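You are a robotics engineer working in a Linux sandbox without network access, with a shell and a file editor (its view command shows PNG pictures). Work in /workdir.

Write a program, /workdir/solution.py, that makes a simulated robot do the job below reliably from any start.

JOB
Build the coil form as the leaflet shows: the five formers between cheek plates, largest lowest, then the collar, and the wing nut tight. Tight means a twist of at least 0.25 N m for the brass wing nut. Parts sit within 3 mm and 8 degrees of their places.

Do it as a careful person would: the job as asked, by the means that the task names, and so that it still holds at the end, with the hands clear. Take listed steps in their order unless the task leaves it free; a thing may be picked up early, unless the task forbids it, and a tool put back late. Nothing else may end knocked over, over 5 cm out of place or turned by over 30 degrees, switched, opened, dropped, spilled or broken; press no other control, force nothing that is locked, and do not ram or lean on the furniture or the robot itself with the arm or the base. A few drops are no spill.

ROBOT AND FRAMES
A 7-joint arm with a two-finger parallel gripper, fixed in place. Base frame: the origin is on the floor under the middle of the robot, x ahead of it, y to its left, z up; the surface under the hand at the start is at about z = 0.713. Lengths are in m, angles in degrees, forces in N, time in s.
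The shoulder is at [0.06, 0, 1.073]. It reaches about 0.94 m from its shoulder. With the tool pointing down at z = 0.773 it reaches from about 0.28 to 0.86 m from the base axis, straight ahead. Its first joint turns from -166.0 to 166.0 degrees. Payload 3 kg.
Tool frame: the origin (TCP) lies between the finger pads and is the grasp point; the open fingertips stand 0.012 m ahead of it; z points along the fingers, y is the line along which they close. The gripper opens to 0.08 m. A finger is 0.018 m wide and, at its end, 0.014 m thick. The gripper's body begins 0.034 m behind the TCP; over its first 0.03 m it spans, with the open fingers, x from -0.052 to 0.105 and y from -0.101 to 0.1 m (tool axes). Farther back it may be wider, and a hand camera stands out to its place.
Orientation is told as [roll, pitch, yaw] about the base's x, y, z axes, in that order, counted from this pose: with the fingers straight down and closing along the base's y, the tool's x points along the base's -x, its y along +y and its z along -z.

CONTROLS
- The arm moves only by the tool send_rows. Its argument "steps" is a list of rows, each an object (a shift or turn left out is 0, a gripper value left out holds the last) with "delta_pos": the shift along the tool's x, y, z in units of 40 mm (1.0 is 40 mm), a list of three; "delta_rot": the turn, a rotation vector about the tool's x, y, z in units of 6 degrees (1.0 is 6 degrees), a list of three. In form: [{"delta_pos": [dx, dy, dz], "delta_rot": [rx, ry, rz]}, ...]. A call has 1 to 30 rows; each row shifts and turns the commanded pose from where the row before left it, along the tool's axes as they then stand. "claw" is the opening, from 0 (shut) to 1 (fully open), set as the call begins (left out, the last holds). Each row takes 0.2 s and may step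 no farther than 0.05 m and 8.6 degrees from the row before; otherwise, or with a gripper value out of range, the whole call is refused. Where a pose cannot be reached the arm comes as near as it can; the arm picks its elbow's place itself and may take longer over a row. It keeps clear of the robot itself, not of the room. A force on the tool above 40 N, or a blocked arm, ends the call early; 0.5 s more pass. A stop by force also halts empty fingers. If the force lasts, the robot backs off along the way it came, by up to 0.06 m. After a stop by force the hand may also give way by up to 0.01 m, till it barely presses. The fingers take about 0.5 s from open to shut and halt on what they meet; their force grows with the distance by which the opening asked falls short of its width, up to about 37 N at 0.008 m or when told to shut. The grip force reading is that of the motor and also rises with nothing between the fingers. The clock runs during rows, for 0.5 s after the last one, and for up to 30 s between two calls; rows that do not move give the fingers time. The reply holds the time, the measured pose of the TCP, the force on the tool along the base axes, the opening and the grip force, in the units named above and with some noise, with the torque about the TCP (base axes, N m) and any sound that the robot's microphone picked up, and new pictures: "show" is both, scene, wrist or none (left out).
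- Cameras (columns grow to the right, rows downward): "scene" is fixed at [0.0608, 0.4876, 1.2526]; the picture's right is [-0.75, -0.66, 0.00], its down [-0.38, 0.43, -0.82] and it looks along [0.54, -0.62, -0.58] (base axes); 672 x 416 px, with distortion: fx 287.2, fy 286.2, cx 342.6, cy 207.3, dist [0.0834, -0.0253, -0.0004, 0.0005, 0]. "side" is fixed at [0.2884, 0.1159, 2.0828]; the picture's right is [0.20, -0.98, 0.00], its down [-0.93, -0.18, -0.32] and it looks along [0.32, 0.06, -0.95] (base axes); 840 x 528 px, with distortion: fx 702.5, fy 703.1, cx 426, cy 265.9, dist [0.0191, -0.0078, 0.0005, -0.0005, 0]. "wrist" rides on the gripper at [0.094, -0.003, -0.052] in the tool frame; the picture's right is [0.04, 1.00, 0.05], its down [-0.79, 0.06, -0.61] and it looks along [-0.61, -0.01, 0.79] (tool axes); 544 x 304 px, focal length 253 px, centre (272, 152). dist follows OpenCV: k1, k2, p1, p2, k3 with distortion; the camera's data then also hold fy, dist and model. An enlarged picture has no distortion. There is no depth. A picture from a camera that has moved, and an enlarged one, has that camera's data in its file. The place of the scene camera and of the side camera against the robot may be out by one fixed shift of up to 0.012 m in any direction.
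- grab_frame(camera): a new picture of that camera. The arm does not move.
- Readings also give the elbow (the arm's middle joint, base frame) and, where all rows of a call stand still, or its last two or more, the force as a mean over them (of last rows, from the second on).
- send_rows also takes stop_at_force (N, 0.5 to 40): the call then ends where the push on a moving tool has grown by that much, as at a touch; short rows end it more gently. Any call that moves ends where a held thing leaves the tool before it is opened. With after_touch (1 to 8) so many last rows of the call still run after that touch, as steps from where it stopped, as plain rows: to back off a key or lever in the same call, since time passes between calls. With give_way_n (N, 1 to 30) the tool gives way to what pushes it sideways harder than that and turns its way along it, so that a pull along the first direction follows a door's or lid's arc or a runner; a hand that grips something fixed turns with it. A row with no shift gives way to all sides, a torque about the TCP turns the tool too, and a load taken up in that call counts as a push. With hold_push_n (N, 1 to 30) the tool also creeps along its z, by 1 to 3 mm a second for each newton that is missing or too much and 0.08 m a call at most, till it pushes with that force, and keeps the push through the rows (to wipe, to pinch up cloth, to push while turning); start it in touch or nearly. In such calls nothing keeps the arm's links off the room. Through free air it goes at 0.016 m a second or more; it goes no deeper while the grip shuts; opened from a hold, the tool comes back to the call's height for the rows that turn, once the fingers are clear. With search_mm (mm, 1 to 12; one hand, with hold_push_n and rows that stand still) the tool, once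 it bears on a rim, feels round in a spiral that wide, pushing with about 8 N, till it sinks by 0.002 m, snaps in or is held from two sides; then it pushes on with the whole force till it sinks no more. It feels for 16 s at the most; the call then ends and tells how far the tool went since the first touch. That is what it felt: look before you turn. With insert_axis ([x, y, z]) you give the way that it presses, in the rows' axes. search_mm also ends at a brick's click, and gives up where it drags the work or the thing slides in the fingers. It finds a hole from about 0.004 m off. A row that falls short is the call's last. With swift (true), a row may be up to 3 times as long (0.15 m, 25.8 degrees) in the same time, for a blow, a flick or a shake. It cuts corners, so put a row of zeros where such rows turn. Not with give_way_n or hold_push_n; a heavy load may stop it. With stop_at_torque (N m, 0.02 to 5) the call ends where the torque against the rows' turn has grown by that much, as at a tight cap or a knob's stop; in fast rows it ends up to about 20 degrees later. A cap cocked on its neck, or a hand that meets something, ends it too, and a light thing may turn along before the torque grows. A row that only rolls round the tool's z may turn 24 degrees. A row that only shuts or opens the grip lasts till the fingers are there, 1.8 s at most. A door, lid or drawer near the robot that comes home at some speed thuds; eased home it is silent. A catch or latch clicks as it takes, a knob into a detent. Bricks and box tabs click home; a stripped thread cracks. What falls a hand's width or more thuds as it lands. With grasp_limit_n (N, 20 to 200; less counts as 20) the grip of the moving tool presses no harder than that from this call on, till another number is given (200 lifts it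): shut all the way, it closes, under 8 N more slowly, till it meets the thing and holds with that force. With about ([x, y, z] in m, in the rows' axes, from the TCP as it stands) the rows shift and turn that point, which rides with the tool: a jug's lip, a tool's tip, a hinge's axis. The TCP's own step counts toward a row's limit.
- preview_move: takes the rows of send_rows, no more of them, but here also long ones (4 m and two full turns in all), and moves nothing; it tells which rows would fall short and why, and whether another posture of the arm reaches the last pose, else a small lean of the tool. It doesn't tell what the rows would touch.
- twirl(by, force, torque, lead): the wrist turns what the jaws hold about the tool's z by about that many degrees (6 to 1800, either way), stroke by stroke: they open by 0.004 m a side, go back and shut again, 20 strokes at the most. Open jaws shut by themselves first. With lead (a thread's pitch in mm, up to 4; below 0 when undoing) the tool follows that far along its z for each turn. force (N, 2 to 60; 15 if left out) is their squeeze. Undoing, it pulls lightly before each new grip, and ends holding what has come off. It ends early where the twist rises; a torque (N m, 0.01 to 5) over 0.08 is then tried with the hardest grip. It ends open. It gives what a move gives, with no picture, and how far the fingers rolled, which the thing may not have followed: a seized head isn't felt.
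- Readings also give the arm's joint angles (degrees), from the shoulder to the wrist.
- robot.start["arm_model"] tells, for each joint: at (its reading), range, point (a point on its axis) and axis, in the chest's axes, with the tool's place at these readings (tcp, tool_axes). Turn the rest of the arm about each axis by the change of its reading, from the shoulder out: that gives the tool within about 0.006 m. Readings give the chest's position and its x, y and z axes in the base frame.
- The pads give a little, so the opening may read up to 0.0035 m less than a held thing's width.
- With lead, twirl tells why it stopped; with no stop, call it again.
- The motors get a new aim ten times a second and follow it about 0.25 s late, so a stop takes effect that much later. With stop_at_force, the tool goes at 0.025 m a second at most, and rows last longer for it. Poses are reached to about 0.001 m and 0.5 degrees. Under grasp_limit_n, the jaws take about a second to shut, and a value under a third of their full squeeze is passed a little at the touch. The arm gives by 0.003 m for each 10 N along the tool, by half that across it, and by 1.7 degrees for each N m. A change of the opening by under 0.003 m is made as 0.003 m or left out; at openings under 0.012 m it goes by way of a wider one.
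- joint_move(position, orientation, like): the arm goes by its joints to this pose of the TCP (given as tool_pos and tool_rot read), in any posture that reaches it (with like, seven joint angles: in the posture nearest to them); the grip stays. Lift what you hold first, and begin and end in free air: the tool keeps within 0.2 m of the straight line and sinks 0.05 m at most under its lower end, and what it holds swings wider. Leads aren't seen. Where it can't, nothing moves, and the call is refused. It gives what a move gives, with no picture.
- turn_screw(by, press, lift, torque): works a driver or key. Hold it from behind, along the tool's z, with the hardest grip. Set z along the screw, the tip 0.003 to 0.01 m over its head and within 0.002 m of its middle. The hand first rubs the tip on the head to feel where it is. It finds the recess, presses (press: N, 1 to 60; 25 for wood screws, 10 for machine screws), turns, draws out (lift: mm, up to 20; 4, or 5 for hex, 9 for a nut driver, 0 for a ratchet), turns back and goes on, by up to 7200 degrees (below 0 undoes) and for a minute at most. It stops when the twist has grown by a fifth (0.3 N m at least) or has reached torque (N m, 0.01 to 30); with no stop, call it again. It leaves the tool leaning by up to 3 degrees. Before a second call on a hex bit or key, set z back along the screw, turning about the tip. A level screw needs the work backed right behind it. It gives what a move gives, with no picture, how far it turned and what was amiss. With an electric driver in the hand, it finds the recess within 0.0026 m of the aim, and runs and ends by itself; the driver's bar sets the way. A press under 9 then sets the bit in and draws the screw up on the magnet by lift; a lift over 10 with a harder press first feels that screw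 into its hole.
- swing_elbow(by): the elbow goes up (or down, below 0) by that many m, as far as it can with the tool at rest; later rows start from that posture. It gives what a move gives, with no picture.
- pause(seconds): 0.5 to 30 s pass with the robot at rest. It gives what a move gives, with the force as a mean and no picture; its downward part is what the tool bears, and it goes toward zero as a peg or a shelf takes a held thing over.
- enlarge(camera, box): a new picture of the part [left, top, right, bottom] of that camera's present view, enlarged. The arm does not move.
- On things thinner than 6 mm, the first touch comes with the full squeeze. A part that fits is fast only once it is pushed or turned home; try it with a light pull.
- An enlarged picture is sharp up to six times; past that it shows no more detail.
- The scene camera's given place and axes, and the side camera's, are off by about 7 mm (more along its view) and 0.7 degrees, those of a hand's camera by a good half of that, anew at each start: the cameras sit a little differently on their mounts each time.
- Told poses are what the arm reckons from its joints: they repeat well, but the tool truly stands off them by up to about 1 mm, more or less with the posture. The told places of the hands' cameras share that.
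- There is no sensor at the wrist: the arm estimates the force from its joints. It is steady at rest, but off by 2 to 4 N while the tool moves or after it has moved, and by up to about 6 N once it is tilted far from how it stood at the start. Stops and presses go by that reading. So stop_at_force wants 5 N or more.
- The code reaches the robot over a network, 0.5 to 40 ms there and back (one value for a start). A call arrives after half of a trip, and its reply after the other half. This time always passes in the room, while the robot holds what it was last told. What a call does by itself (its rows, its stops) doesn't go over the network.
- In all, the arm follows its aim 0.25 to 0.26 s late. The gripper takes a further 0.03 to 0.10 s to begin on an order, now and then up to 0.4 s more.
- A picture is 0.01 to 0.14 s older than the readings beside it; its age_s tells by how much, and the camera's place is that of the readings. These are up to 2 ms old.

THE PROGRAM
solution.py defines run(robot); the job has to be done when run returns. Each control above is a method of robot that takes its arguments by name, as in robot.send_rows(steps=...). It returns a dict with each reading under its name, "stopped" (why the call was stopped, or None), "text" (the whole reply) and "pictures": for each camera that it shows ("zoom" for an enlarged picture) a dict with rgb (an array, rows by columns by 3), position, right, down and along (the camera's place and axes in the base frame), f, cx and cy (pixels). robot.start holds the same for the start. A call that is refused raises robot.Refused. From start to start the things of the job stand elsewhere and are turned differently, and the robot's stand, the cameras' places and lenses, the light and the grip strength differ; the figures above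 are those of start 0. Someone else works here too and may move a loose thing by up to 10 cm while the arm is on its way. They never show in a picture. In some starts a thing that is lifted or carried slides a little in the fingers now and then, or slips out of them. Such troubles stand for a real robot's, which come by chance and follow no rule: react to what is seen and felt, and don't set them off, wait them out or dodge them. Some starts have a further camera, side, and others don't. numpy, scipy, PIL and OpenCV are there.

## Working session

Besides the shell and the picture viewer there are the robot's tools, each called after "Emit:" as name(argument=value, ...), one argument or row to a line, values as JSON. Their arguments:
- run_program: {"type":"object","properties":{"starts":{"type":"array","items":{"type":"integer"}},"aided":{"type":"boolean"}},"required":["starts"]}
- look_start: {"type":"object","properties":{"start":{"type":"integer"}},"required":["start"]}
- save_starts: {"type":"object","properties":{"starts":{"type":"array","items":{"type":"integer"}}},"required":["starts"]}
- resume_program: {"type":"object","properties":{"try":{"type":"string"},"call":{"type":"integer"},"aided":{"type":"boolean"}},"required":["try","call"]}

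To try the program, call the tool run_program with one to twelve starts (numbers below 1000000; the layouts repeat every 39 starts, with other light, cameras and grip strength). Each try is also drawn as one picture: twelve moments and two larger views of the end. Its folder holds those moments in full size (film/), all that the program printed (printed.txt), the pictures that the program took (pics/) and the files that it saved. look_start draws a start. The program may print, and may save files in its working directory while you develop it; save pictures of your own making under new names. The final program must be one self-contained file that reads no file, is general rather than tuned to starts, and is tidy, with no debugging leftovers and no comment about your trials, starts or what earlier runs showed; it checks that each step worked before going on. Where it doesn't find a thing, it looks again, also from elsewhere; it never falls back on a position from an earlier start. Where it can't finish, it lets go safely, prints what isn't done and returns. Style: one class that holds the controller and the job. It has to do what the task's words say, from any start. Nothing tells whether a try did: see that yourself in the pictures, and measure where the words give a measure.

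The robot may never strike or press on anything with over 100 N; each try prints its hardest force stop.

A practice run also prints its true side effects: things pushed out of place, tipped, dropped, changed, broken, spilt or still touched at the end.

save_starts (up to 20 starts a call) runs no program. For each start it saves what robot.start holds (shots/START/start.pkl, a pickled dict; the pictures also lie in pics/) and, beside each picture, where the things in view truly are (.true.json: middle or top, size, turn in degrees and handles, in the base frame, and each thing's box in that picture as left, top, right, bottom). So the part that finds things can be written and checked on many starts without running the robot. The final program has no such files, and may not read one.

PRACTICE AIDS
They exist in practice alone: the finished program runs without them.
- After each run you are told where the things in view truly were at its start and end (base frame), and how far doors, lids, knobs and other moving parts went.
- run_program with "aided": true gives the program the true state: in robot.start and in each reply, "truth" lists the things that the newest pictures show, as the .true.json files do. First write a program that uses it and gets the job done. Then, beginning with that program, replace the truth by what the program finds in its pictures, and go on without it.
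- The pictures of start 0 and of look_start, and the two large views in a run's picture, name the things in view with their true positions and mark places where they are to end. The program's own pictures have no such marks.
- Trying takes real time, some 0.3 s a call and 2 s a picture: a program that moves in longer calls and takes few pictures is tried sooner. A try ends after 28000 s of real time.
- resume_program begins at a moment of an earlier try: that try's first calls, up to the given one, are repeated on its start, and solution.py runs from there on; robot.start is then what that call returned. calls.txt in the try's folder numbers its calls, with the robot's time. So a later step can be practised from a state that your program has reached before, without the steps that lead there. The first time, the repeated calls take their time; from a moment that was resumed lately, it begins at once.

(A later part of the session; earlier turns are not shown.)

```bash
cd /workdir && sed -n 1,480p src/c_job.py
```

```text
STATIONS = [  # to view the arbor from: heading, lean, roll; place beyond, beside and over the stud
    (180, 5, 0, -0.04, 0, 0.15), (180, 0, 0, -0.03, 0.1, 0.11), (180, 0, 0, -0.03, -0.1, 0.11),
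    (180, 0, -25, -0.02, -0.07, 0.06), (180, 0, 25, -0.02, 0.07, 0.06), (180, 25, 0, 0, 0, 0.05),
    (180, -15, 0, -0.08, 0, 0.04), (270, 0, 0, 0, 0, 0.07), (180, 0, 0, 0, 0, 0.07),
    (90, 25, 0, 0, 0, 0.05), (90, 0, 0, 0, 0, 0.07), (10, 0, 0, 0, 0, 0.07)]
ATTEMPTS = 18  # at each step
START_TWIST = -115  # the wrist's twist at the start of a stroke on the nut
LEAD = 1.25 * MM  # how far the nut goes down in one turn
TIGHT = 0.45  # N m; well over what is asked, since the torque reads roughly


class CoilFormBuilder:
    """Moves the arm, finds the kit with the hand's camera and stacks it on the arbor.

    A step that does not work raises RuntimeError, and the part is then tried afresh.
    """

    def __init__(self, robot):
        self.robot = robot
        self.troubles = RuntimeError, robot.Refused
        self.reading = robot.start
        self.aim = self.tool()
        self.shoulder = np.add(robot.start["chest position"], robot.start["arm_model"]["point"][1])
        self.lens = make_view(robot.start["pictures"]["wrist"])
        self.bracket = inverse(self.aim) @ self.lens["told"]  # the camera in the tool, as told
        self.mount = np.eye(4)  # by how much it truly sits off that
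        self.closeup = None  # the latest close picture of a part
        self.overview = None  # the edges in the latest picture of a part's surroundings
        self.bench = self.shoulder[2] - 0.36  # a first guess at its height
        self.scale = 1.0
        self.shapes = kit_shapes(self.scale)
        self.arbor = None
        self.loose = []  # the parts still lying about, each with its kind and pose
        self.last_seen = {}  # where to begin looking for a kind of part that has gone
        self.homes = {}  # where each kind of part was first picked up
        self.barred = []  # poses of the tool at which a grip has just gone wrong
        self.stack = []  # the kinds on the arbor, lowest first
        self.astray = False  # whether a part has left the hand and not been seen since
        self.nut_height = None  # of the nut's underside, once it is on the stud
        self.held = None  # the part in the hand; its "grip" is its pose in the tool's frame

    # ------------------------------------------------------------ moving

    def tool(self):
        axes = Rotation.from_euler("xyz", self.reading["tool_rot"], degrees=True).as_matrix()
        return frame(axes @ np.diag([-1, 1, -1]), self.reading["tool_pos"])

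    def bearing(self, pose):
        x, y = pose[:2, 3] - self.shoulder[:2]
        return np.degrees(np.arctan2(y, x))

    def strain(self, *poses):
        """0 for easy poses, rising towards the arm's limits; from 1 on they are out of reach."""
        strains = [0.0]
        for pose in poses:
            stretch, swivel, bend, twist, forearm = posture(pose, self.shoulder)
            twist = abs(twist + 45) + swivel * np.clip((20 - bend) / 20, 0, 1)
            strains += [(stretch - 0.685) / 0.03, (0.3 - stretch) / 0.07, (swivel - 70) / 35,
                        min(0.8, (24 - bend) / 20), (-10 - bend) / 15, (twist - 140) / 20]
            # The forearm has to keep off the stack and the bench.
            x, y, z = (forearm - self.on_arbor(STUD_TOP)[:3, 3]).T
            room = min(np.hypot(np.maximum(np.hypot(x, y) - 0.055, 0), np.maximum(z, 0)).min(), z.min() + 0.1)
            strains.append((0.075 - room) / 0.03)
            # The leaflet stands behind the arbor, so the wrist had best not reach far beyond that.
            wrist = (pose @ shift(z=-0.2) - self.arbor)[:3, 3]
            strains.append(min(0.95, carry(turn(z=-self.bearing(self.arbor)), wrist)[0] / 0.1 - 0.8))
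        return max(strains)

    def rows(self, start, goal, stride, swing):
        """Rows from pose to pose that keep within reach and turn the way the wrist can go."""
        first, last = posture(start, self.shoulder), posture(goal, self.shoulder)
        able = self.bearing(goal) - self.bearing(start) - last.twist + first.twist
        if apart(start, goal) < 0.1 and abs(yaw_of(goal @ inverse(start))) < 20:
            able = 0
        spin = able + (yaw_of(goal) - yaw_of(start) - able + 180) % 360 - 180
        rest = rotation_vector(inverse(spun(start, spin)) @ goal)
        ends = np.array([start[:3, 3], goal[:3, 3]]) - self.shoulder
        nearest = min(0.38, *np.hypot(ends[:, 0], ends[:, 1]))

        def on_the_way(share):
            point = ends[0] + share * (ends[1] - ends[0])
            point[:2] *= max(1, nearest / np.hypot(*point[:2]))
            pose = frame((spun(start, spin * share) @ turn(*rest * share))[:3, :3], point + self.shoulder)
            return self.drawn_in(pose, max(0.707, first.stretch, last.stretch) + 0.001)

        least = max(np.linalg.norm(ends[1] - ends[0]) / stride, (abs(spin) + np.linalg.norm(rest)) / swing)
        for count in itertools.count(int(least) + 1):
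            poses = [on_the_way(share) for share in np.linspace(0, 1, count + 1)]
            steps = [inverse(before) @ after for before, after in zip(poses, poses[1:])]
            if max(np.linalg.norm(step[:3, 3]) for step in steps) < 0.045:
                return [{"delta_pos": (step[:3, 3] / 0.04).tolist(),
                         "delta_rot": (rotation_vector(step) / 6).tolist()} for step in steps]

    def advance(self, *goals, stride=0.035, swing=8.0, **options):
        """Goes through the poses in turn; False if a touch or a twist ended the move early."""
        rows = []
        for start, goal in zip((self.aim,) + goals, goals):
            rows += self.rows(start, goal, stride, swing) + [{}]
        for first in range(0, len(rows), 30):
            self.reading = self.robot.send_rows(steps=rows[first:first + 30], **options)
            if self.reading["stopped"]:
                break
        miss = inverse(goals[-1]) @ self.tool()
        arrived = not self.reading["stopped"]
        self.aim = between(goals[-1], self.tool(), 0.25) if arrived else self.tool()
        if self.held and self.slipped():
            raise RuntimeError(f"the {self.held['kind']} slipped")
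        if arrived and (np.linalg.norm(miss[:3, 3]) > 0.008 or tilt_of(miss) > 3):
            self.aim = self.tool()
            raise RuntimeError("the arm fell short of its aim")
        return arrived

    def move(self, *goals, **options):
        if not self.advance(*goals, **options):
            raise RuntimeError(f"the arm was stopped: {self.reading['stopped']}")

    def settle(self, goal):
        """Goes to a nearby pose as exactly as the arm can."""
        for _ in range(5):
            self.move(goal)
            miss = inverse(goal) @ self.tool()
            if apart(goal, self.tool()) < 0.5 * MM and np.linalg.norm(rotation_vector(miss)) < 0.5:
                return

    def touch(self, goal, force=7.0):
        """Goes slowly towards a pose, the slower the nearer it is; True if something was met."""
        stride = np.clip(np.linalg.norm((goal - self.aim)[:3, 3]) / 8, 0.0025, 0.005)
        return not self.advance(goal, stride=stride, stop_at_force=force)

    def raised(self, pose):
        """The pose, lifted so that the hand and what it holds pass over the arbor."""
        if self.arbor is None:
            return pose
        bottom = lowest(hand_shape(80), pose)
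        if self.held:
            bottom = min(bottom, lowest(self.shapes[self.held["kind"]], pose @ self.held["grip"]))
        return shift(z=max(0, self.on_arbor(STUD_TOP)[2, 3] + 0.025 - bottom)) @ pose

    def beside(self, pose, ahead, left):
        """The pose shifted away from the robot and to the left, as the robot sees it."""
        return shift(*carry(turn(z=self.bearing(pose)), [ahead, left, 0])) @ pose

    def drawn_in(self, pose, stretch=0.707):
        """The pose, brought nearer as far as the arm's length asks."""
        while posture(pose, self.shoulder).stretch > stretch:
            pose = self.beside(pose, -0.002, 0)
        return pose

    def travel(self, goal, **options):
        """Goes up and across to over a pose, and keeps the elbow high."""
        self.move(self.raised(self.aim), self.raised(goal), **options)
        if abs(self.reading["joint angles"][2]) > 25:
            self.reading = self.robot.swing_elbow(by=0.2)

    def jaws(self, opening):
        self.reading = self.robot.send_rows(steps=[{}] * 3, claw=float(np.clip(opening / 0.08, 0, 1)))

    # ------------------------------------------------------------ looking

    def look(self, points=None, margin=0.0):
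        """A picture from the hand's camera, enlarged round some points if they are given."""
        if points is None:
            picture = self.robot.grab_frame(camera="wrist")["pictures"]["wrist"]
        else:
            size = np.array(self.lens["image"].shape[1::-1], float)
            spread = box((-margin, margin), (-margin, margin), (0,))
            pixels = project(dict(self.lens, camera=self.tool() @ self.bracket @ self.mount),
                             (points[:, None] + spread).reshape(-1, 3)).clip(0, size)
            half = size / 2 * np.clip((np.ptp(pixels, axis=0) / size).max(), 1 / 6, 1)
            middle = ((pixels.min(0) + pixels.max(0)) / 2).clip(half, size - half)
            bounds = np.concatenate([middle - half, middle + half]).tolist()
            picture = self.robot.enlarge(camera="wrist", box=bounds)["pictures"]["zoom"]
        view = make_view(picture)
        view["camera"] = view["told"] @ self.mount
        fingers = hand_shape(round(self.reading["grip_width"] / MM))["solids"][:4]
        view["covers"] = [({"solids": fingers}, self.tool())]
        return view

    def look_at(self, kind, pose, margin):
        view = self.look(carry(pose, self.shapes[kind]["corners"]), margin)
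        view["covers"] += [(self.shapes[ARBOR], self.arbor)] + self.stacked()
        return view

    def plumb(self, seen, expected):
        """A pose just seen, moved along the line of sight till it is over or under the one expected."""
        eye = self.tool() @ self.bracket @ self.mount
        return shift(*(seen - eye)[:3, 3] * (apart(eye, expected) / apart(eye, seen) - 1)) @ seen

    def overlook(self, spot):
        """Takes the camera to where it has a good view of a spot and its surroundings."""
        poses = []
        for lean, distance in itertools.product((15, 8, 0, -10), (0.33, 0.4)):
            pose = hand_pose(self.bearing(spot) + 180, lean)
            pose[:3, 3] = spot[:3, 3] - carry(pose @ self.bracket, [0, 0, distance])
            poses.append(self.raised(pose))
        pose = self.drawn_in(min(poses, key=lambda pose: max(0.5, self.strain(pose))))
        self.travel(pose, **({} if self.held else {"claw": 1.0}))

    def on_arbor(self, height):
        return self.arbor @ shift(z=height * MM * self.scale)

    def seat(self, index):
        """Where the part with this number in the order belongs."""
        below = sum(self.shapes[kind]["height"] for kind in ORDER[:index])
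        return self.on_arbor(FLANGE_TOP) @ shift(z=below)

    def stacked(self):
        """The shapes and poses of what lies on the arbor under the nut."""
        return [(self.shapes[kind], self.seat(index)) for index, kind in enumerate(self.stack) if kind != NUT]

    # ------------------------------------------------------------ the arbor

    def spot_arbor(self, guess, half, heights=(0,)):
        """Looks round a guess for the arbor's base, or for its top plate; gives its pose or None."""
        kind, mark = ARBOR, np.eye(4)
        if self.stack:
            kind = PLATE
            mark = inverse(self.arbor) @ self.seat(min(10, (len(self.stack) - 1) // 2 * 2))
        wide, best = self.look(), (0.56, None)
        places = [place for z in heights for place in
                  match(self.shapes[kind], shift(z=z) @ guess @ mark, wide, half, range(-90, 90, 5), 0.0025, 3)]
        for score, pose in sorted(places, key=lambda place: -place[0])[:4]:
            if score > 0.22 and best[0] < 0.72:
                pose = pose @ inverse(mark)
                score, pose = fit(self.shapes[ARBOR], pose, [self.view_base(pose, 0.025)],
                                  height=50, reaches=(10, 6, 4, 2, 1))
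                best = max(best, (score, upright(pose)), key=lambda found: found[0])
        return best[1]

    def view_base(self, arbor, margin):
        return self.view_arbor(arbor, outline(150, 110, 0, 20), margin)

    def view_stud(self, margin):
        return self.view_arbor(self.arbor, box((-8, 8), (-8, 8), (110, STUD_TOP)), margin)

    def view_arbor(self, arbor, corners, margin):
        """A close picture of a part of the arbor, knowing what hides it."""
        view = self.look(carry(arbor, corners * MM * self.scale), margin)
        view["covers"] += [(shape, arbor @ inverse(self.arbor) @ seat) for shape, seat in self.stacked()]
        if self.held:
            view["covers"].append((self.shapes[self.held["kind"]], self.tool() @ self.held["grip"]))
        return view

    def find_arbor(self):
        """Looks along the bench from high up till the arbor is seen."""
        here = self.bearing(self.aim)
        bearings = sorted(range(-60, 121, 30), key=lambda bearing: abs(bearing - here) + abs(bearing - 30))
        for radius, bearing in itertools.product((0.47, 0.6), bearings):
            outward = shift(*self.shoulder[:2], self.bench) @ turn(z=bearing)
            self.travel(outward @ shift(radius, 0, 0.34) @ hand_pose(180, 5), claw=1.0)
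            pose = self.spot_arbor(outward @ shift(radius + 0.12), 0.3, np.arange(-2, 3) * 0.022)
            if pose is not None:
                return pose
        raise RuntimeError("the arbor was not found")

    def calibrate(self):
        """Views the arbor from all round, to learn its place, the kit's size and how the camera sits."""
        self.mount, self.scale, self.shapes = np.eye(4), 1.0, kit_shapes(1.0)
        first = self.find_arbor()
        whole, corners = self.shapes[ARBOR], outline(0.15, 0.11, 0, 0.02)
        unsure = np.array([4, 4, 6, 0.5, 0.5, 0.5, 200, 200, 10, 20, 6])
        expected = np.r_[np.zeros(8), (self.bench - first[2, 3]) / MM, 0, 0]
        sightings, views = [], []

        def prior(values):
            return (values - expected) / unsure

        def adopt(values):
            self.mount, self.scale = nudged(np.eye(4), values[:6]), 1 + values[10] / 100
            self.arbor = nudged(first, np.r_[values[6:9], 0, 0, values[9]])
            return self.arbor @ frame(np.eye(3) * self.scale)

        def discord(values):
            sized = adopt(values)
            return np.ravel([carry(inverse(told @ self.mount) @ sized, corners) - self.scale * seen
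                             for told, seen in sightings])

        def reconcile(pose):
            told = self.tool() @ self.bracket
            sightings.append((told, carry(inverse(told @ self.mount) @ pose, corners * self.scale) / self.scale))
            values = least_squares(lambda v: np.r_[discord(v) / 0.005, prior(v)], expected).x
            if abs(discord(values)).max() > 0.014:
                raise RuntimeError("the arbor moved while it was being measured")
            self.shapes = kit_shapes(self.scale)
            return values

        def outlines(values, shape=whole):
            sized = adopt(values)
            return [(dict(view, camera=view["told"] @ self.mount), shape, sized) for view in views]

        values, misses = reconcile(first), 0
        for heading, lean, roll, *offset in STATIONS:
            top = shift(*self.on_arbor(STUD_TOP)[:3, 3]) @ turn(z=self.bearing(self.arbor))
            station = self.drawn_in(self.raised(top @ shift(*offset) @ hand_pose(heading, lean, roll)))
            if self.strain(station) < 1:
                self.travel(station)
                pose = self.spot_arbor(self.arbor, 0.045)
                misses = misses + 1 if pose is None else 0
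                if misses > 1:
                    raise RuntimeError("the arbor was lost from view while it was being measured")
                if pose is not None:
                    values = reconcile(pose)
                    views += [self.view_base(self.arbor, 0.01), self.view_stud(0.012)]
        values = adjust(outlines, values, (5, 3, 1.5), prior)
        # The light shifts the rounded edges of the base, so that in the end they count for less.
        crisp = dict(whole, edges=whole["edges"].copy())
        crisp["edges"][np.hypot(*whole["edges"][:, 0, :2].T) > 0.03, 1] /= 6
        values = adjust(lambda v: outlines(v, crisp), values, (3, 1.5, 0.8, 0.5), prior)
        scores = [agreement(shape, pose, [view]) for view, shape, pose in outlines(values)]
        self.shapes = kit_shapes(self.scale)
        if np.percentile(scores[::2], 25) < 0.55:
            raise RuntimeError("the arbor could not be measured")

    def refind_arbor(self):
        """Looks for an arbor that no longer stands where it stood."""
        for side in (0.16, -0.16, 0):
            self.overlook(self.beside(self.arbor, 0, side))
            pose = self.spot_arbor(self.arbor, 0.14)
            if pose is not None:
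                self.arbor = upright(pose, self.arbor[2, 3])
                return
        raise RuntimeError("the arbor is not where it was")

    def check_arbor(self, stance):
        """Measures the arbor from both sides of a stance, a pose of the tool in the arbor's frame."""
        stations = [self.drawn_in(self.raised(self.arbor @ stance @ shift(y=y))) for y in (0.08, -0.08)]
        views = []
        for station in sorted(stations, key=lambda pose: apart(pose, self.aim)):
            self.travel(station)
            views += [self.view_base(self.arbor, 0.008), self.view_stud(0.008)]
        score, pose = fit(self.shapes[ARBOR], self.arbor, views, tilt=0.003, height=0.03)
        if min(score, agreement(self.shapes[ARBOR], pose, views[2:]) + 0.15) < 0.47:
            self.refind_arbor()
            raise RuntimeError("the arbor was not seen where it stood")
        self.arbor = upright(pose)

    # ------------------------------------------------------------ the loose parts

    def inspect(self, kind, expected, half=0.012, spin=12, earlier=()):
        """Takes a close look at a part expected near a pose; gives its exact pose or None."""
        self.closeup = self.look_at(kind, expected, half)
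        yaws = [0] if kind == COLLAR else range(-spin, spin + 1, 3)
        score, pose = locate(self.shapes[kind], expected, [self.closeup, *earlier], half, yaws)
        if kind == COLLAR:  # it is round, so that any spin fits
            pose = pose @ turn(z=-yaw_of(inverse(expected) @ pose))
        clear = score > (0.54 if kind == NUT else 0.64)
        return pose if clear and lowest(self.shapes[kind], pose) > self.arbor[2, 3] - 0.008 else None

    def candidates(self, kind, spot, view, height, tilt):
        """Likely poses of a kind of part round a spot, the likeliest first."""
        shape = self.shapes[kind]
        height += BATTEN_TOP if kind == PLATE else BOARD_TOP
        level = shift(*spot[:2, 3], self.on_arbor(height)[2, 3])
        if kind == NUT:
            places = self.scan_for_nut(level)
        else:
            resting = level @ shift(z=-lowest(shape, turn(x=tilt))) @ turn(x=tilt) if tilt else level
            yaws = [0] if kind == COLLAR and not tilt else range(0, 180, 5)
            places = match(shape, resting, view, 0.24, yaws, 0.0015, 12)
        return [pose for score, pose in sorted(places, key=lambda place: -place[0]) if score > 0.3]

    def scan_for_nut(self, level):
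        """Looks for the nut, however it lies, in enlarged pictures round a pose: (score, pose) pairs."""
        shape, places = self.shapes[NUT], []
        for x, y in itertools.product((-0.096, 0, 0.096), repeat=2):
            tile = shift(x, y) @ level
            close = self.look(tile[None, :3, 3], 0.07)
            for tilt, roll in NUT_RESTS:
                resting = turn(x=tilt) @ turn(z=roll)
                resting = tile @ shift(z=-lowest(shape, resting)) @ resting
                yaws = range(0, 360 if tilt % 180 else 180, 10)
                places += [(*place, close) for place in match(shape, resting, close, 0.049, yaws, 0.001, 2)]
        places.sort(key=lambda place: -place[0])
        return [locate(shape, pose, [close], 0.008, range(-9, 10, 3)) for _, pose, close in places[:8]]

    def missing(self):
        """The kinds of the parts that are still needed but whose places are not known."""
        needed = collections.Counter(ORDER[len(self.stack):])
        return needed - collections.Counter(thing["kind"] for thing in self.loose)

    def vacant(self, kind, pose):
        """Whether a part could lie there without floating or cutting into a known thing."""
        return (lowest(self.shapes[kind], pose) < self.arbor[2, 3] + 0.035 and apart(pose, self.arbor) > 0.03
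                and all(apart(pose, thing["pose"]) > 0.03 for thing in self.known(kind))
                and gap((self.shapes[kind], pose), self.obstacles(pose)) > -0.0035)

    def survey(self, spot, wanted):
        """Checks the things known round a spot, and looks there for a kind of part and its company."""
        self.overlook(spot)
        view = self.look()
        view["covers"] += self.stacked()
        self.overview = dict(view, image=np.linalg.norm(edge_field(view["image"], 10), axis=2))

        def doubtful(kind, pose):
            return (apart(pose, spot) < 0.25 and in_picture(view, project(view, pose[:3, 3]), 40)
                    and agreement(self.shapes[kind], pose, [view]) < 0.3)

        if doubtful(ARBOR, self.arbor):
            pose = self.spot_arbor(self.arbor, 0.14)
            if pose is not None:
                self.arbor = upright(pose, self.arbor[2, 3])
        kinds = {PLATE} if wanted == PLATE else set(ORDER) - {PLATE}
        for thing in [thing for thing in self.loose if doubtful(thing["kind"], thing["pose"])]:
            if not self.confirm(thing):
                kinds.add(thing["kind"])
        for rest, kind in itertools.product(RESTS, [kind for kind in self.missing() if kind in kinds]):
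            may_lie_oddly = kind not in (PLATE, NUT) and (kind == wanted or kind in self.last_seen)
            if self.missing()[kind] and (rest == RESTS[0] or may_lie_oddly):
                self.sift(kind, self.candidates(kind, spot, view, *rest))

    def sift(self, kind, candidates):
        """Takes a close look at the best candidates for a kind of part, and notes the true ones."""
        misses = 0
        for rough in candidates:
            if self.missing()[kind] and misses < 4 and self.vacant(kind, rough):
                pose = self.inspect(kind, rough)
                if pose is not None and self.vacant(kind, pose):
                    self.loose.append({"kind": kind, "pose": pose})
                else:
                    misses += 1

    def confirm(self, thing, earlier=()):
        """Measures a known part anew, and forgets it if it is not there."""
        pose = self.inspect(thing["kind"], thing["pose"], earlier=earlier)
        if pose is None:
            self.forget(thing)
        else:
            thing["pose"] = pose
        return pose is not None

    def forget(self, thing):
        self.loose = [other for other in self.loose if other is not thing]
        self.last_seen[thing["kind"]] = thing["pose"]

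    def search(self, kind, count):
        """Looks for parts of a kind, first where they are likeliest, till so many are known."""
        side = 1 if kind == PLATE else -1
        likeliest = self.last_seen.get(kind, self.beside(self.arbor, -0.07, 0.255 * side))
        spots = [self.beside(self.arbor, ahead, aside * side)
                 for ahead in (-0.16, 0.08) for aside in (0.36, 0.12, -0.12, -0.36)]
        for spot in [likeliest] + sorted(spots, key=lambda spot: apart(spot, likeliest)):
            if len(self.known(kind)) < count:
                self.survey(upright(spot, self.arbor[2, 3]), kind)

    def known(self, kind):
        return [thing for thing in self.loose if thing["kind"] == kind]

    def obstacles(self, pose, but=None):
        """The things near a pose that the hand has to keep off."""
        things = [(self.shapes[thing["kind"]], thing["pose"]) for thing in self.loose if thing is not but]
        things += [(self.shapes[ARBOR], self.arbor)] + self.stacked()[::2]
        return [(shape, place) for shape, place in things if apart(place, pose) < 0.17 + shape["width"] / 2]

    # ------------------------------------------------------------ gripping

    def laid_out(self, kind, pose):
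        """Whether a part lies level and as high as it does on its board or its battens."""
        usual = self.on_arbor(BATTEN_TOP if kind == PLATE else BOARD_TOP)
        return tilt_of(pose) < 3 and abs((pose - usual)[2, 3]) < 0.003

    def grips(self, kind, pose):
        """Ways to hold a part, as (cost, pose of the tool in the part's frame, width held)."""
        size, rolls, laid_out = MM * self.scale, {0: 0}, self.laid_out(kind, pose)
        tips = 0.0015 if laid_out and kind != NUT else 0.0025  # their height over the part's underside
        if kind in SLABS:
            length, width, radius, _ = np.multiply(SLABS[kind], size)
            flat = length / 2 - radius - 0.009
            ways = [(abs(lean - 20) / 60 + max(0.0, back - flat) * 60, end, back, lean)
                    for end in (0, 180) for lean in range(-10, 41, 10)
                    for back in (0.004, 0.4 * flat, 0.7 * flat, flat, flat + 0.006)]
        elif kind == COLLAR:
            width = 32 * size
            ways = [(abs(lean - 10) / 60, end, 0.002, lean) for end in range(0, 360, 20) for lean in (0, 10, 25)]
        else:
            width, ways = 18 * size, [(0, end, 0, 0) for end in (0, 180)]
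        if kind == PLATE:
            tips = -0.0065 if laid_out else 0.0003
        if kind == PLATE and abs(pose[2, 1]) > 0.07:
```

```bash
cd /workdir && sed -n 481,800p src/c_job.py
```

```text
            # At a leaning plate one finger goes as deep as its low edge, the other down to the board.
            step = max(0.0, self.on_arbor(BOARD_TOP)[2, 3] - lowest(self.shapes[kind], pose))
            roll = np.degrees(pose[2, 1] - np.copysign(step / (width + 0.016), pose[2, 1]))
            rolls = {0: 0.8, roll.clip(-14, 14): 0}
        for (cost, end, back, lean), (roll, extra) in itertools.product(ways, rolls.items()):
            height = tips + tip_depth(lean) - width / 2 * abs(np.radians(roll))
            yield cost + extra, turn(x=-roll) @ turn(z=end) @ shift(-back, 0, height) @ hand_pose(0, lean), width

    def release_height(self, grip):
        """How far over its seat a part so held must be let go, for the post to clear the hand."""
        heights, depth = np.arange(0, 0.13, 0.002), 0.0
        for half, top in [(8, SHOULDER), (-8, SHOULDER), (4, STUD_TOP), (-4, STUD_TOP)]:
            points = carry(grip, box((half * MM * self.scale,), (0,), heights))
            met = [(points @ faces[:, :3].T + faces[:, 3]).max(1) < 0.003 for faces in hand_shape(80)["solids"]]
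            free = heights[np.any(met, 0)].min(initial=heights[-1])
            depth = max(depth, self.on_arbor(top)[2, 3] - free - self.seat(len(self.stack))[2, 3])
        return depth

    def seat_for(self, kind, grip):
        """Of the poses in which a part fits its seat, the easiest with this grip: (strain, pose)."""
        seat, lift = self.seat(len(self.stack)), self.on_arbor(STUD_TOP + 25)[2, 3]
        seats = [seat @ turn(z=spin) for spin in range(0, 360, 180 if kind in SLABS else 30)]

        def ease(pose):
            tool = pose @ inverse(grip)
            twist = posture(tool, self.shoulder).twist - (START_TWIST if kind == NUT else 0)
            return self.strain(tool, shift(z=lift - pose[2, 3]) @ tool) + abs(twist) / 3000

        return min([(ease(pose), pose) for pose in seats], key=lambda choice: choice[0])

    def doubt(self, tool):
        """About how many of the fingers come down where a finger was when a grip went wrong."""
        tips = box((0,), (-0.03, 0.03), (0.012,))
        return sum(np.exp(-((carry(tool, tips)[:, None] - carry(other, tips)) ** 2).sum(2) / 0.012 ** 2).sum()
                   for other in self.barred)

    def clutter(self, thing, points):
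        """How much shows at some points by a part that lies oddly, such as battens or a board's rim."""
        if self.laid_out(thing["kind"], thing["pose"]) and not self.barred:
            return 0.0
        back, eye = inverse(thing["pose"]), self.overview["camera"][:3, 3]
        own = [hidden(faces, carry(back, points), carry(back, eye), 0.003)
               for faces in self.shapes[thing["kind"]]["solids"]]
        return 8 * np.mean(sample(self.overview, project(self.overview, points)[None]) * ~np.any(own, 0))

    def risk(self, thing, tool, width):
        """How likely the fingers, on either side of a width, are to come down on something."""
        across = width / 2 + np.linspace(0.004, 0.02, 9)
        soles = box(np.linspace(-0.011, 0.011, 12), np.r_[across, -across], (0.009,))
        return self.doubt(tool) + self.clutter(thing, carry(tool, soles))

    def plan_grip(self, thing, pose=None):
        """The best way to take a part to the arbor: (cost, tool in the part's frame, width, opening)."""
        kind, pose = thing["kind"], thing["pose"] if pose is None else pose
        ways, best = [], (np.inf, None, None, None)
        for cost, tool, width in self.grips(kind, pose) if tilt_of(pose) < 45 else []:
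            strain = self.strain(pose @ tool)
            if strain < 1:
                strain = max(strain, self.seat_for(kind, inverse(tool))[0])
            if strain < 1 and self.doubt(pose @ tool) < 1.5:
                fall = max(0.0, self.release_height(inverse(tool)) - 0.015)
                ways.append((cost + strain + fall * 30 + self.risk(thing, pose @ tool, width), tool, width))
        obstacles = self.obstacles(pose, thing)
        for cost, tool, width in sorted(ways, key=lambda way: way[0]):
            if cost < best[0]:
                room = gap((hand_shape(round(width / MM)), pose @ tool), obstacles)
                cost += max(0.0, 0.008 - room) ** 2 * 8e4
                if room > 0.0015 and cost < best[0]:
                    best = cost, tool, width, width + min(max(room, 0.003), 0.012)
        return best

    def close_in(self, thing, tool, opening):
        """Brings the fingers just over a part, with a last look at it; gives the tool's pose at it."""
        before = thing["pose"]
        self.travel(self.drawn_in(self.raised(before @ tool)), claw=opening / 0.08)
        met = self.touch(shift(z=0.045) @ before @ tool, 12)
        if not met and (not self.confirm(thing, [self.closeup]) or apart(before, thing["pose"]) > 0.005
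                        or np.linalg.norm(rotation_vector(thing["pose"] @ inverse(before))) > 7):
            raise RuntimeError(f"the {thing['kind']} is not where it was")
        goal = thing["pose"] @ tool
        self.barred.append(goal)
        if met or self.touch(shift(z=0.018) @ goal, 12):
            raise RuntimeError(f"something is in the way over the {thing['kind']}")
        self.settle(shift(z=0.018) @ goal)
        return goal

    def grasp(self, thing, tool, width, opening):
        """Grips a part and lifts it a little."""
        kind, goal = thing["kind"], self.close_in(thing, tool, opening)
        if self.touch(goal):
            tips = box((-0.009, 0.009), (-width / 2, width / 2), (0.012,))
            heights = carry(inverse(thing["pose"]) @ self.aim, tips)[:, 2].reshape(2, 2)
            bite = self.shapes[kind]["height"] - heights.min(0).max()
            leeway = 0.004 if tilt_of(thing["pose"]) < 45 else 0.007
            if self.aim[2, 3] - goal[2, 3] > leeway and (kind == NUT or bite < 0.003):
                raise RuntimeError(f"the fingers landed on something beside the {kind}")
            self.move(shift(z=0.0005) @ self.aim)
        grip = inverse(self.tool()) @ thing["pose"]
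        grip[1, 3] = -grip[1, 2] * self.shapes[kind]["height"] / 2  # the fingers centre it
        self.jaws(0)
        if abs(self.reading["grip_width"] + 0.001 - width) > 0.0028:
            self.jaws(opening)
            raise RuntimeError(f"the fingers did not close on the {kind}")
        self.forget(thing)
        self.homes.setdefault(kind, thing["pose"])
        self.held, self.barred = dict(thing, grip=grip, width=width, opening=opening, tries=0), []
        if self.touch(shift(z=0.025) @ self.aim, 12):
            raise RuntimeError(f"the {kind} did not come up freely")

    def choose(self, kind):
        """Finds the handiest part of a kind, checks on its neighbours and measures it from two sides."""
        def awkwardness(thing):
            pose = thing["pose"]
            covered = gap((self.shapes[kind], shift(z=0.005) @ pose), self.obstacles(pose, thing)) < -0.001
            return apart(pose, self.arbor) > 0.09, covered, self.plan_grip(thing)[0] - 2 * self.laid_out(kind, pose)

        for _ in range(3):
            self.search(kind, 1)
            if not self.known(kind):
                break
            thing = min(self.known(kind), key=awkwardness)
            self.survey(thing["pose"], kind)
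            if any(thing is other for other in self.loose) and self.confirm(thing):
                self.move(self.drawn_in(self.beside(self.aim, 0, 0.12)))
                if self.confirm(thing, [self.closeup]):
                    return thing
        raise RuntimeError(f"the {kind} was not found")

    def fetch(self, kind):
        """Picks up a part of a kind, first righting it or sliding it if it lies badly."""
        for _ in range(5):
            thing = self.choose(kind)
            if len(self.barred) % 4 == 3 and self.slide(thing):
                continue
            cost, *way = self.plan_grip(thing)
            if cost < np.inf:
                return self.grasp(thing, *way)
            right = self.tip_nut if kind == NUT else self.topple
            if not (right(thing) or self.slide(thing)):
                self.barred = []
                break
        raise RuntimeError(f"the {kind} cannot be gripped as it lies")

    def presses(self, kind, pose):
        """Ways to set the fingertips on a part's top, as (cost, tool in the part's frame, opening)."""
        half = self.shapes[kind]["corners"].max(0) / [1, 1, 2]

        def extent(direction):
            return (half / (abs(direction) + 1e-6)).min()

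        top = carry(pose, UP * half) + UP * extent(pose[2, :3])
        outward = unit((pose - self.arbor)[:3, 3] * [1, 1, 0])
        outward *= min(half[1], extent(outward @ pose[:3, :3])) / 2
        leans = (-12, 0, 20, 30, 40) if kind == PLATE else (-12, 0, 20, 30, 40, 50)
        for heading, lean, out in itertools.product(range(0, 360, 15), leans, (0, 1)):
            tool = shift(*top + out * outward) @ hand_pose(heading, lean)
            tool = inverse(pose) @ tool @ shift(0.009 * np.sign(lean), 0, -0.012)
            room = extent(tool[:3, 1]) if kind in SLABS else 0
            opening = np.clip(2 * room - 0.024 - 0.02 * out, 0.004, 0.07)
            yield (0.07 - opening) * 10 + out + (lean > 40), tool, opening

    def slides(self, thing):
        """Where a part could be slid to, as (cost, new pose)."""
        kind, pose = thing["kind"], thing["pose"]
        shape, obstacles = self.shapes[kind], self.obstacles(pose, thing)
        spins, pulls, far = (0, 20, 40, 70), (12, 25, 45, 75), 60
        if kind == PLATE and self.laid_out(kind, pose):
            spins, pulls, far = (0, 15, 30), (0, 7, 20), 12  # it had best stay on its battens
        # After each failure another way comes first, and ever more strongly.
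        ways, urge = np.roll(range(-180, 180, 45), 3 * len(self.barred)), 1 + len(self.barred) ** 2 / 2
        for spin, pull, way in itertools.product({*spins, *np.negative(spins)}, pulls, ways):
            goal = spun(self.beside(pose, *carry(turn(z=way), [pull * MM, 0, 0])[:2]), spin)
            halfway = between(pose, goal, 0.5)
            room = min(gap((shape, goal), obstacles), gap((shape, halfway), obstacles) + 0.003, 0.003)
            effort = abs(spin) / 60 + pull / far + 3 * self.clutter(thing, carry(goal, shape["edges"][:, 0]))
            yield effort + urge * ((0.003 - room) * 400 + (way != ways[0])), goal

    def plan_slide(self, thing):
        """How to slide a part to where it can be gripped: (cost, tool in its frame, opening, new pose)."""
        kind, pose = thing["kind"], thing["pose"]
        obstacles = self.obstacles(pose, thing)
        plan_next = self.plan_grip if tilt_of(pose) < 45 else self.plan_tip if kind == NUT else self.plan_topple

        def fits(tool, opening):
            return self.strain(tool) < 1 and gap((hand_shape(round(opening / MM)), tool), obstacles) > 0

        hands = sorted(self.presses(kind, pose), key=lambda hand: hand[0] + self.strain(pose @ hand[1]))
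        hands = [(cost, tool, opening) for cost, tool, opening in hands if fits(pose @ tool, opening)]
        best = np.inf, None, None, None
        for cost, goal in sorted(self.slides(thing), key=lambda slide: slide[0])[:120 if hands else 0]:
            if cost < best[0]:  # as a last resort, a long slide with no grip after it will do
                cost += min(plan_next(thing, goal)[0], 10 - 40 * apart(pose, goal))
            for effort, tool, opening in hands if cost < best[0] else []:
                total = cost + effort + self.strain(pose @ tool, goal @ tool)
                path = (between(pose, goal, share) @ tool for share in (1, 0.75, 0.5, 0.25))
                if total < best[0] and all(fits(step, opening) for step in path):
                    best = total, tool, opening, goal
        return best

    def slide(self, thing):
        """Slides and turns a part with the fingertips on its top; False if there is no way to."""
        cost, tool, opening, goal = self.plan_slide(thing)
        if cost < np.inf:
            start = self.close_in(thing, tool, opening)
            if not self.touch(shift(z=-0.012) @ start):
                raise RuntimeError(f"the top of the {thing['kind']} is not where it was seen")
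            self.forget(thing)
            press = shift(z=self.aim[2, 3] - start[2, 3] - 0.002)
            self.advance(press @ start, press @ goal @ tool, stride=0.004, swing=3, stop_at_force=25)
            self.move(shift(z=0.02) @ self.aim)
        return cost < np.inf

    def plan_topple(self, thing, pose):
        """How to take a part that stands on edge by its faces: (cost, tool in the part's frame)."""
        length, width, thickness = np.ptp(self.shapes[thing["kind"]]["corners"], axis=0)
        ridge = shift(*carry(pose, unit(pose[2, :3] * [1, 1, 0]) * width / 2 + UP * thickness / 2))
        ridge = ridge @ turn(z=np.degrees(np.arctan2(-pose[0, 2], pose[1, 2])))
        obstacles, best = self.obstacles(pose, thing), (np.inf, None)
        for end, lean, back in itertools.product((0, 180), range(-10, 41, 10), (0, (length - width) / 2)):
            tool = ridge @ turn(z=end) @ shift(-back, 0, tip_depth(lean) - 0.009) @ hand_pose(0, lean)
            cost = self.strain(tool) + self.doubt(tool) + abs(lean) / 60 + back * 20
            if (tilt_of(pose) > 45 and cost < best[0] and self.strain(tool) < 1
                    and gap((hand_shape(30), tool), obstacles) > 0.001):
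                best = cost, inverse(pose) @ tool
        return best

    def clearing(self):
        """A free spot on the formers' board, amid the places from which formers have been taken."""
        places = [self.homes[kind][:2, 3] for kind in FORMERS if kind in self.homes]
        return shift(*np.mean(places, 0), self.on_arbor(BOARD_TOP)[2, 3])

    def leaning(self, kind, grip):
        """A pose on the free spot from which a part held by its faces lies down flat."""
        shape, spot = self.shapes[kind], self.clearing()
        obstacles, choices = self.obstacles(spot), []
        for spin, lean, roll, extra in itertools.product(range(0, 360, 30), (0, 20), (35, -35), (0, 0.015)):
            tool = spun(spot, spin) @ hand_pose(0, lean, roll) @ shift(*-grip[:3, 3])
            bottom = lowest(shape, tool @ grip)
            fall = max(0.0, bottom - lowest(hand_shape(30), tool) + 0.002) + extra
            tool = shift(z=spot[2, 3] + fall - bottom) @ tool
            room = min(gap((hand_shape(30), tool), obstacles), gap((shape, spun(spot, spin)), obstacles) / 2)
            cost = self.strain(tool) + fall * 40 + abs((tool @ grip)[2, 0]) - min(room, 0.005) * 400
            choices.append(((self.strain(tool) >= 1, cost), tool @ grip))
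        return min(choices, key=lambda choice: choice[0])[1]

    def topple(self, thing):
        """Lays flat a part that stands on edge; False if there is no way to."""
        cost, tool = self.plan_topple(thing, thing["pose"])
        if cost < np.inf:
            self.grasp(thing, tool, self.shapes[thing["kind"]]["height"], 0.028)
            self.put_down(self.leaning(thing["kind"], self.held["grip"]))
        return cost < np.inf

    def plan_tip(self, nut, pose):
        """How to tip a lying nut towards its foot: (cost, tool in its frame, its pose on a clear spot)."""
        shape, tilt, best = self.shapes[NUT], tilt_of(pose), (np.inf, None, None)
        wings = shift(*carry(pose, [0, 0, 0.015 * self.scale]))
        wings = wings @ turn(z=np.degrees(np.arctan2(pose[1, 0], pose[0, 0])) - np.copysign(90, pose[2, 1]))
        clear = self.clearing()
        # Let go at a tilt of 30 degrees it falls on its foot; at more it lies ready for another go.
        for side, lean, left in itertools.product((1, -1), (-12, 5, 25), (30, 85, 120, tilt)):
            tool = wings @ hand_pose(90 - 90 * side, lean) @ shift(lean / 4 * MM, 0, -0.012)
            tool[2, 3] = lowest(shape, pose) + tip_depth(lean) - 0.002
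            if (tilt > 45 and -13 < lean + side * (tilt - left) < 52 and self.doubt(tool) < 1
                    and gap((hand_shape(55), tool), self.obstacles(pose, nut)) > 0.001):
                for heading in range(0, 360, 30):
                    tipped = clear @ turn(z=heading) @ turn(y=left - tilt) @ inverse(wings) @ pose
                    tipped = shift(z=clear[2, 3] - lowest(shape, tipped)) @ tipped
                    strains = [self.strain(tool), self.strain(tipped @ inverse(pose) @ tool),
                               self.strain(clear @ hand_pose(heading, -12)) if left > 45 else 0]
                    cost = sum(strains) + left / 30 + max(5, lean) / 15 + self.risk(nut, tool, 0.044)
                    if max(strains) < 1 and cost < best[0]:
                        best = cost, inverse(pose) @ tool, tipped
        return best

    def tip_nut(self, nut):
        """Takes a lying nut by the tips of its wings and stands it up; False if there is no way to."""
        cost, tool, tipped = self.plan_tip(nut, nut["pose"])
        if cost < np.inf:
            self.grasp(nut, tool, 0.044 * self.scale, 0.044 * self.scale + 0.013)
            self.put_down(tipped)
        return cost < np.inf

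    def put_down(self, pose):
        """Sets the held part down at a pose and lets go."""
        tool = pose @ inverse(self.held["grip"])
        self.travel(self.drawn_in(self.raised(tool)))
        if not self.touch(shift(z=0.02) @ tool, 10):
            self.touch(shift(z=-0.002) @ tool, 6)
        self.last_seen[self.held["kind"]] = pose
        self.let_go(self.held["opening"])
        drawn_back = self.aim @ shift(z=-0.015)
        self.move(drawn_back, shift(z=0.02) @ drawn_back, stride=0.008)

    def measure_grip(self):
        """Sees how the part now lies between the fingers."""
        kind, expected = self.held["kind"], self.tool() @ self.held["grip"]
        for sunk in (0, 0.003, 0.006):
            pose = self.inspect(kind, shift(z=-sunk) @ expected, 0.008, 18 if kind == NUT else 0)
            if pose is not None:
                break
        else:
            raise RuntimeError(f"the {kind} is not seen in the fingers")
        # One picture tells the distance of a small part poorly, and what slides, slides downward.
        self.held["grip"] = inverse(self.tool()) @ (pose if kind in SLABS else self.plumb(pose, expected))

    def let_go(self, opening):
        self.held = None
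        self.jaws(opening)

    def slipped(self):
        return self.reading["grip_width"] < max(self.held["width"] - 0.006, 0.0015)

    # ------------------------------------------------------------ stacking

    def line_up(self):
        """Holds the part exactly over the stud; gives the tool's pose with the part in its seat."""
        seat = inverse(self.arbor) @ self.seat_for(self.held["kind"], self.held["grip"])[1]
        self.check_arbor(seat @ inverse(self.held["grip"]))
        seat = self.arbor @ seat
```

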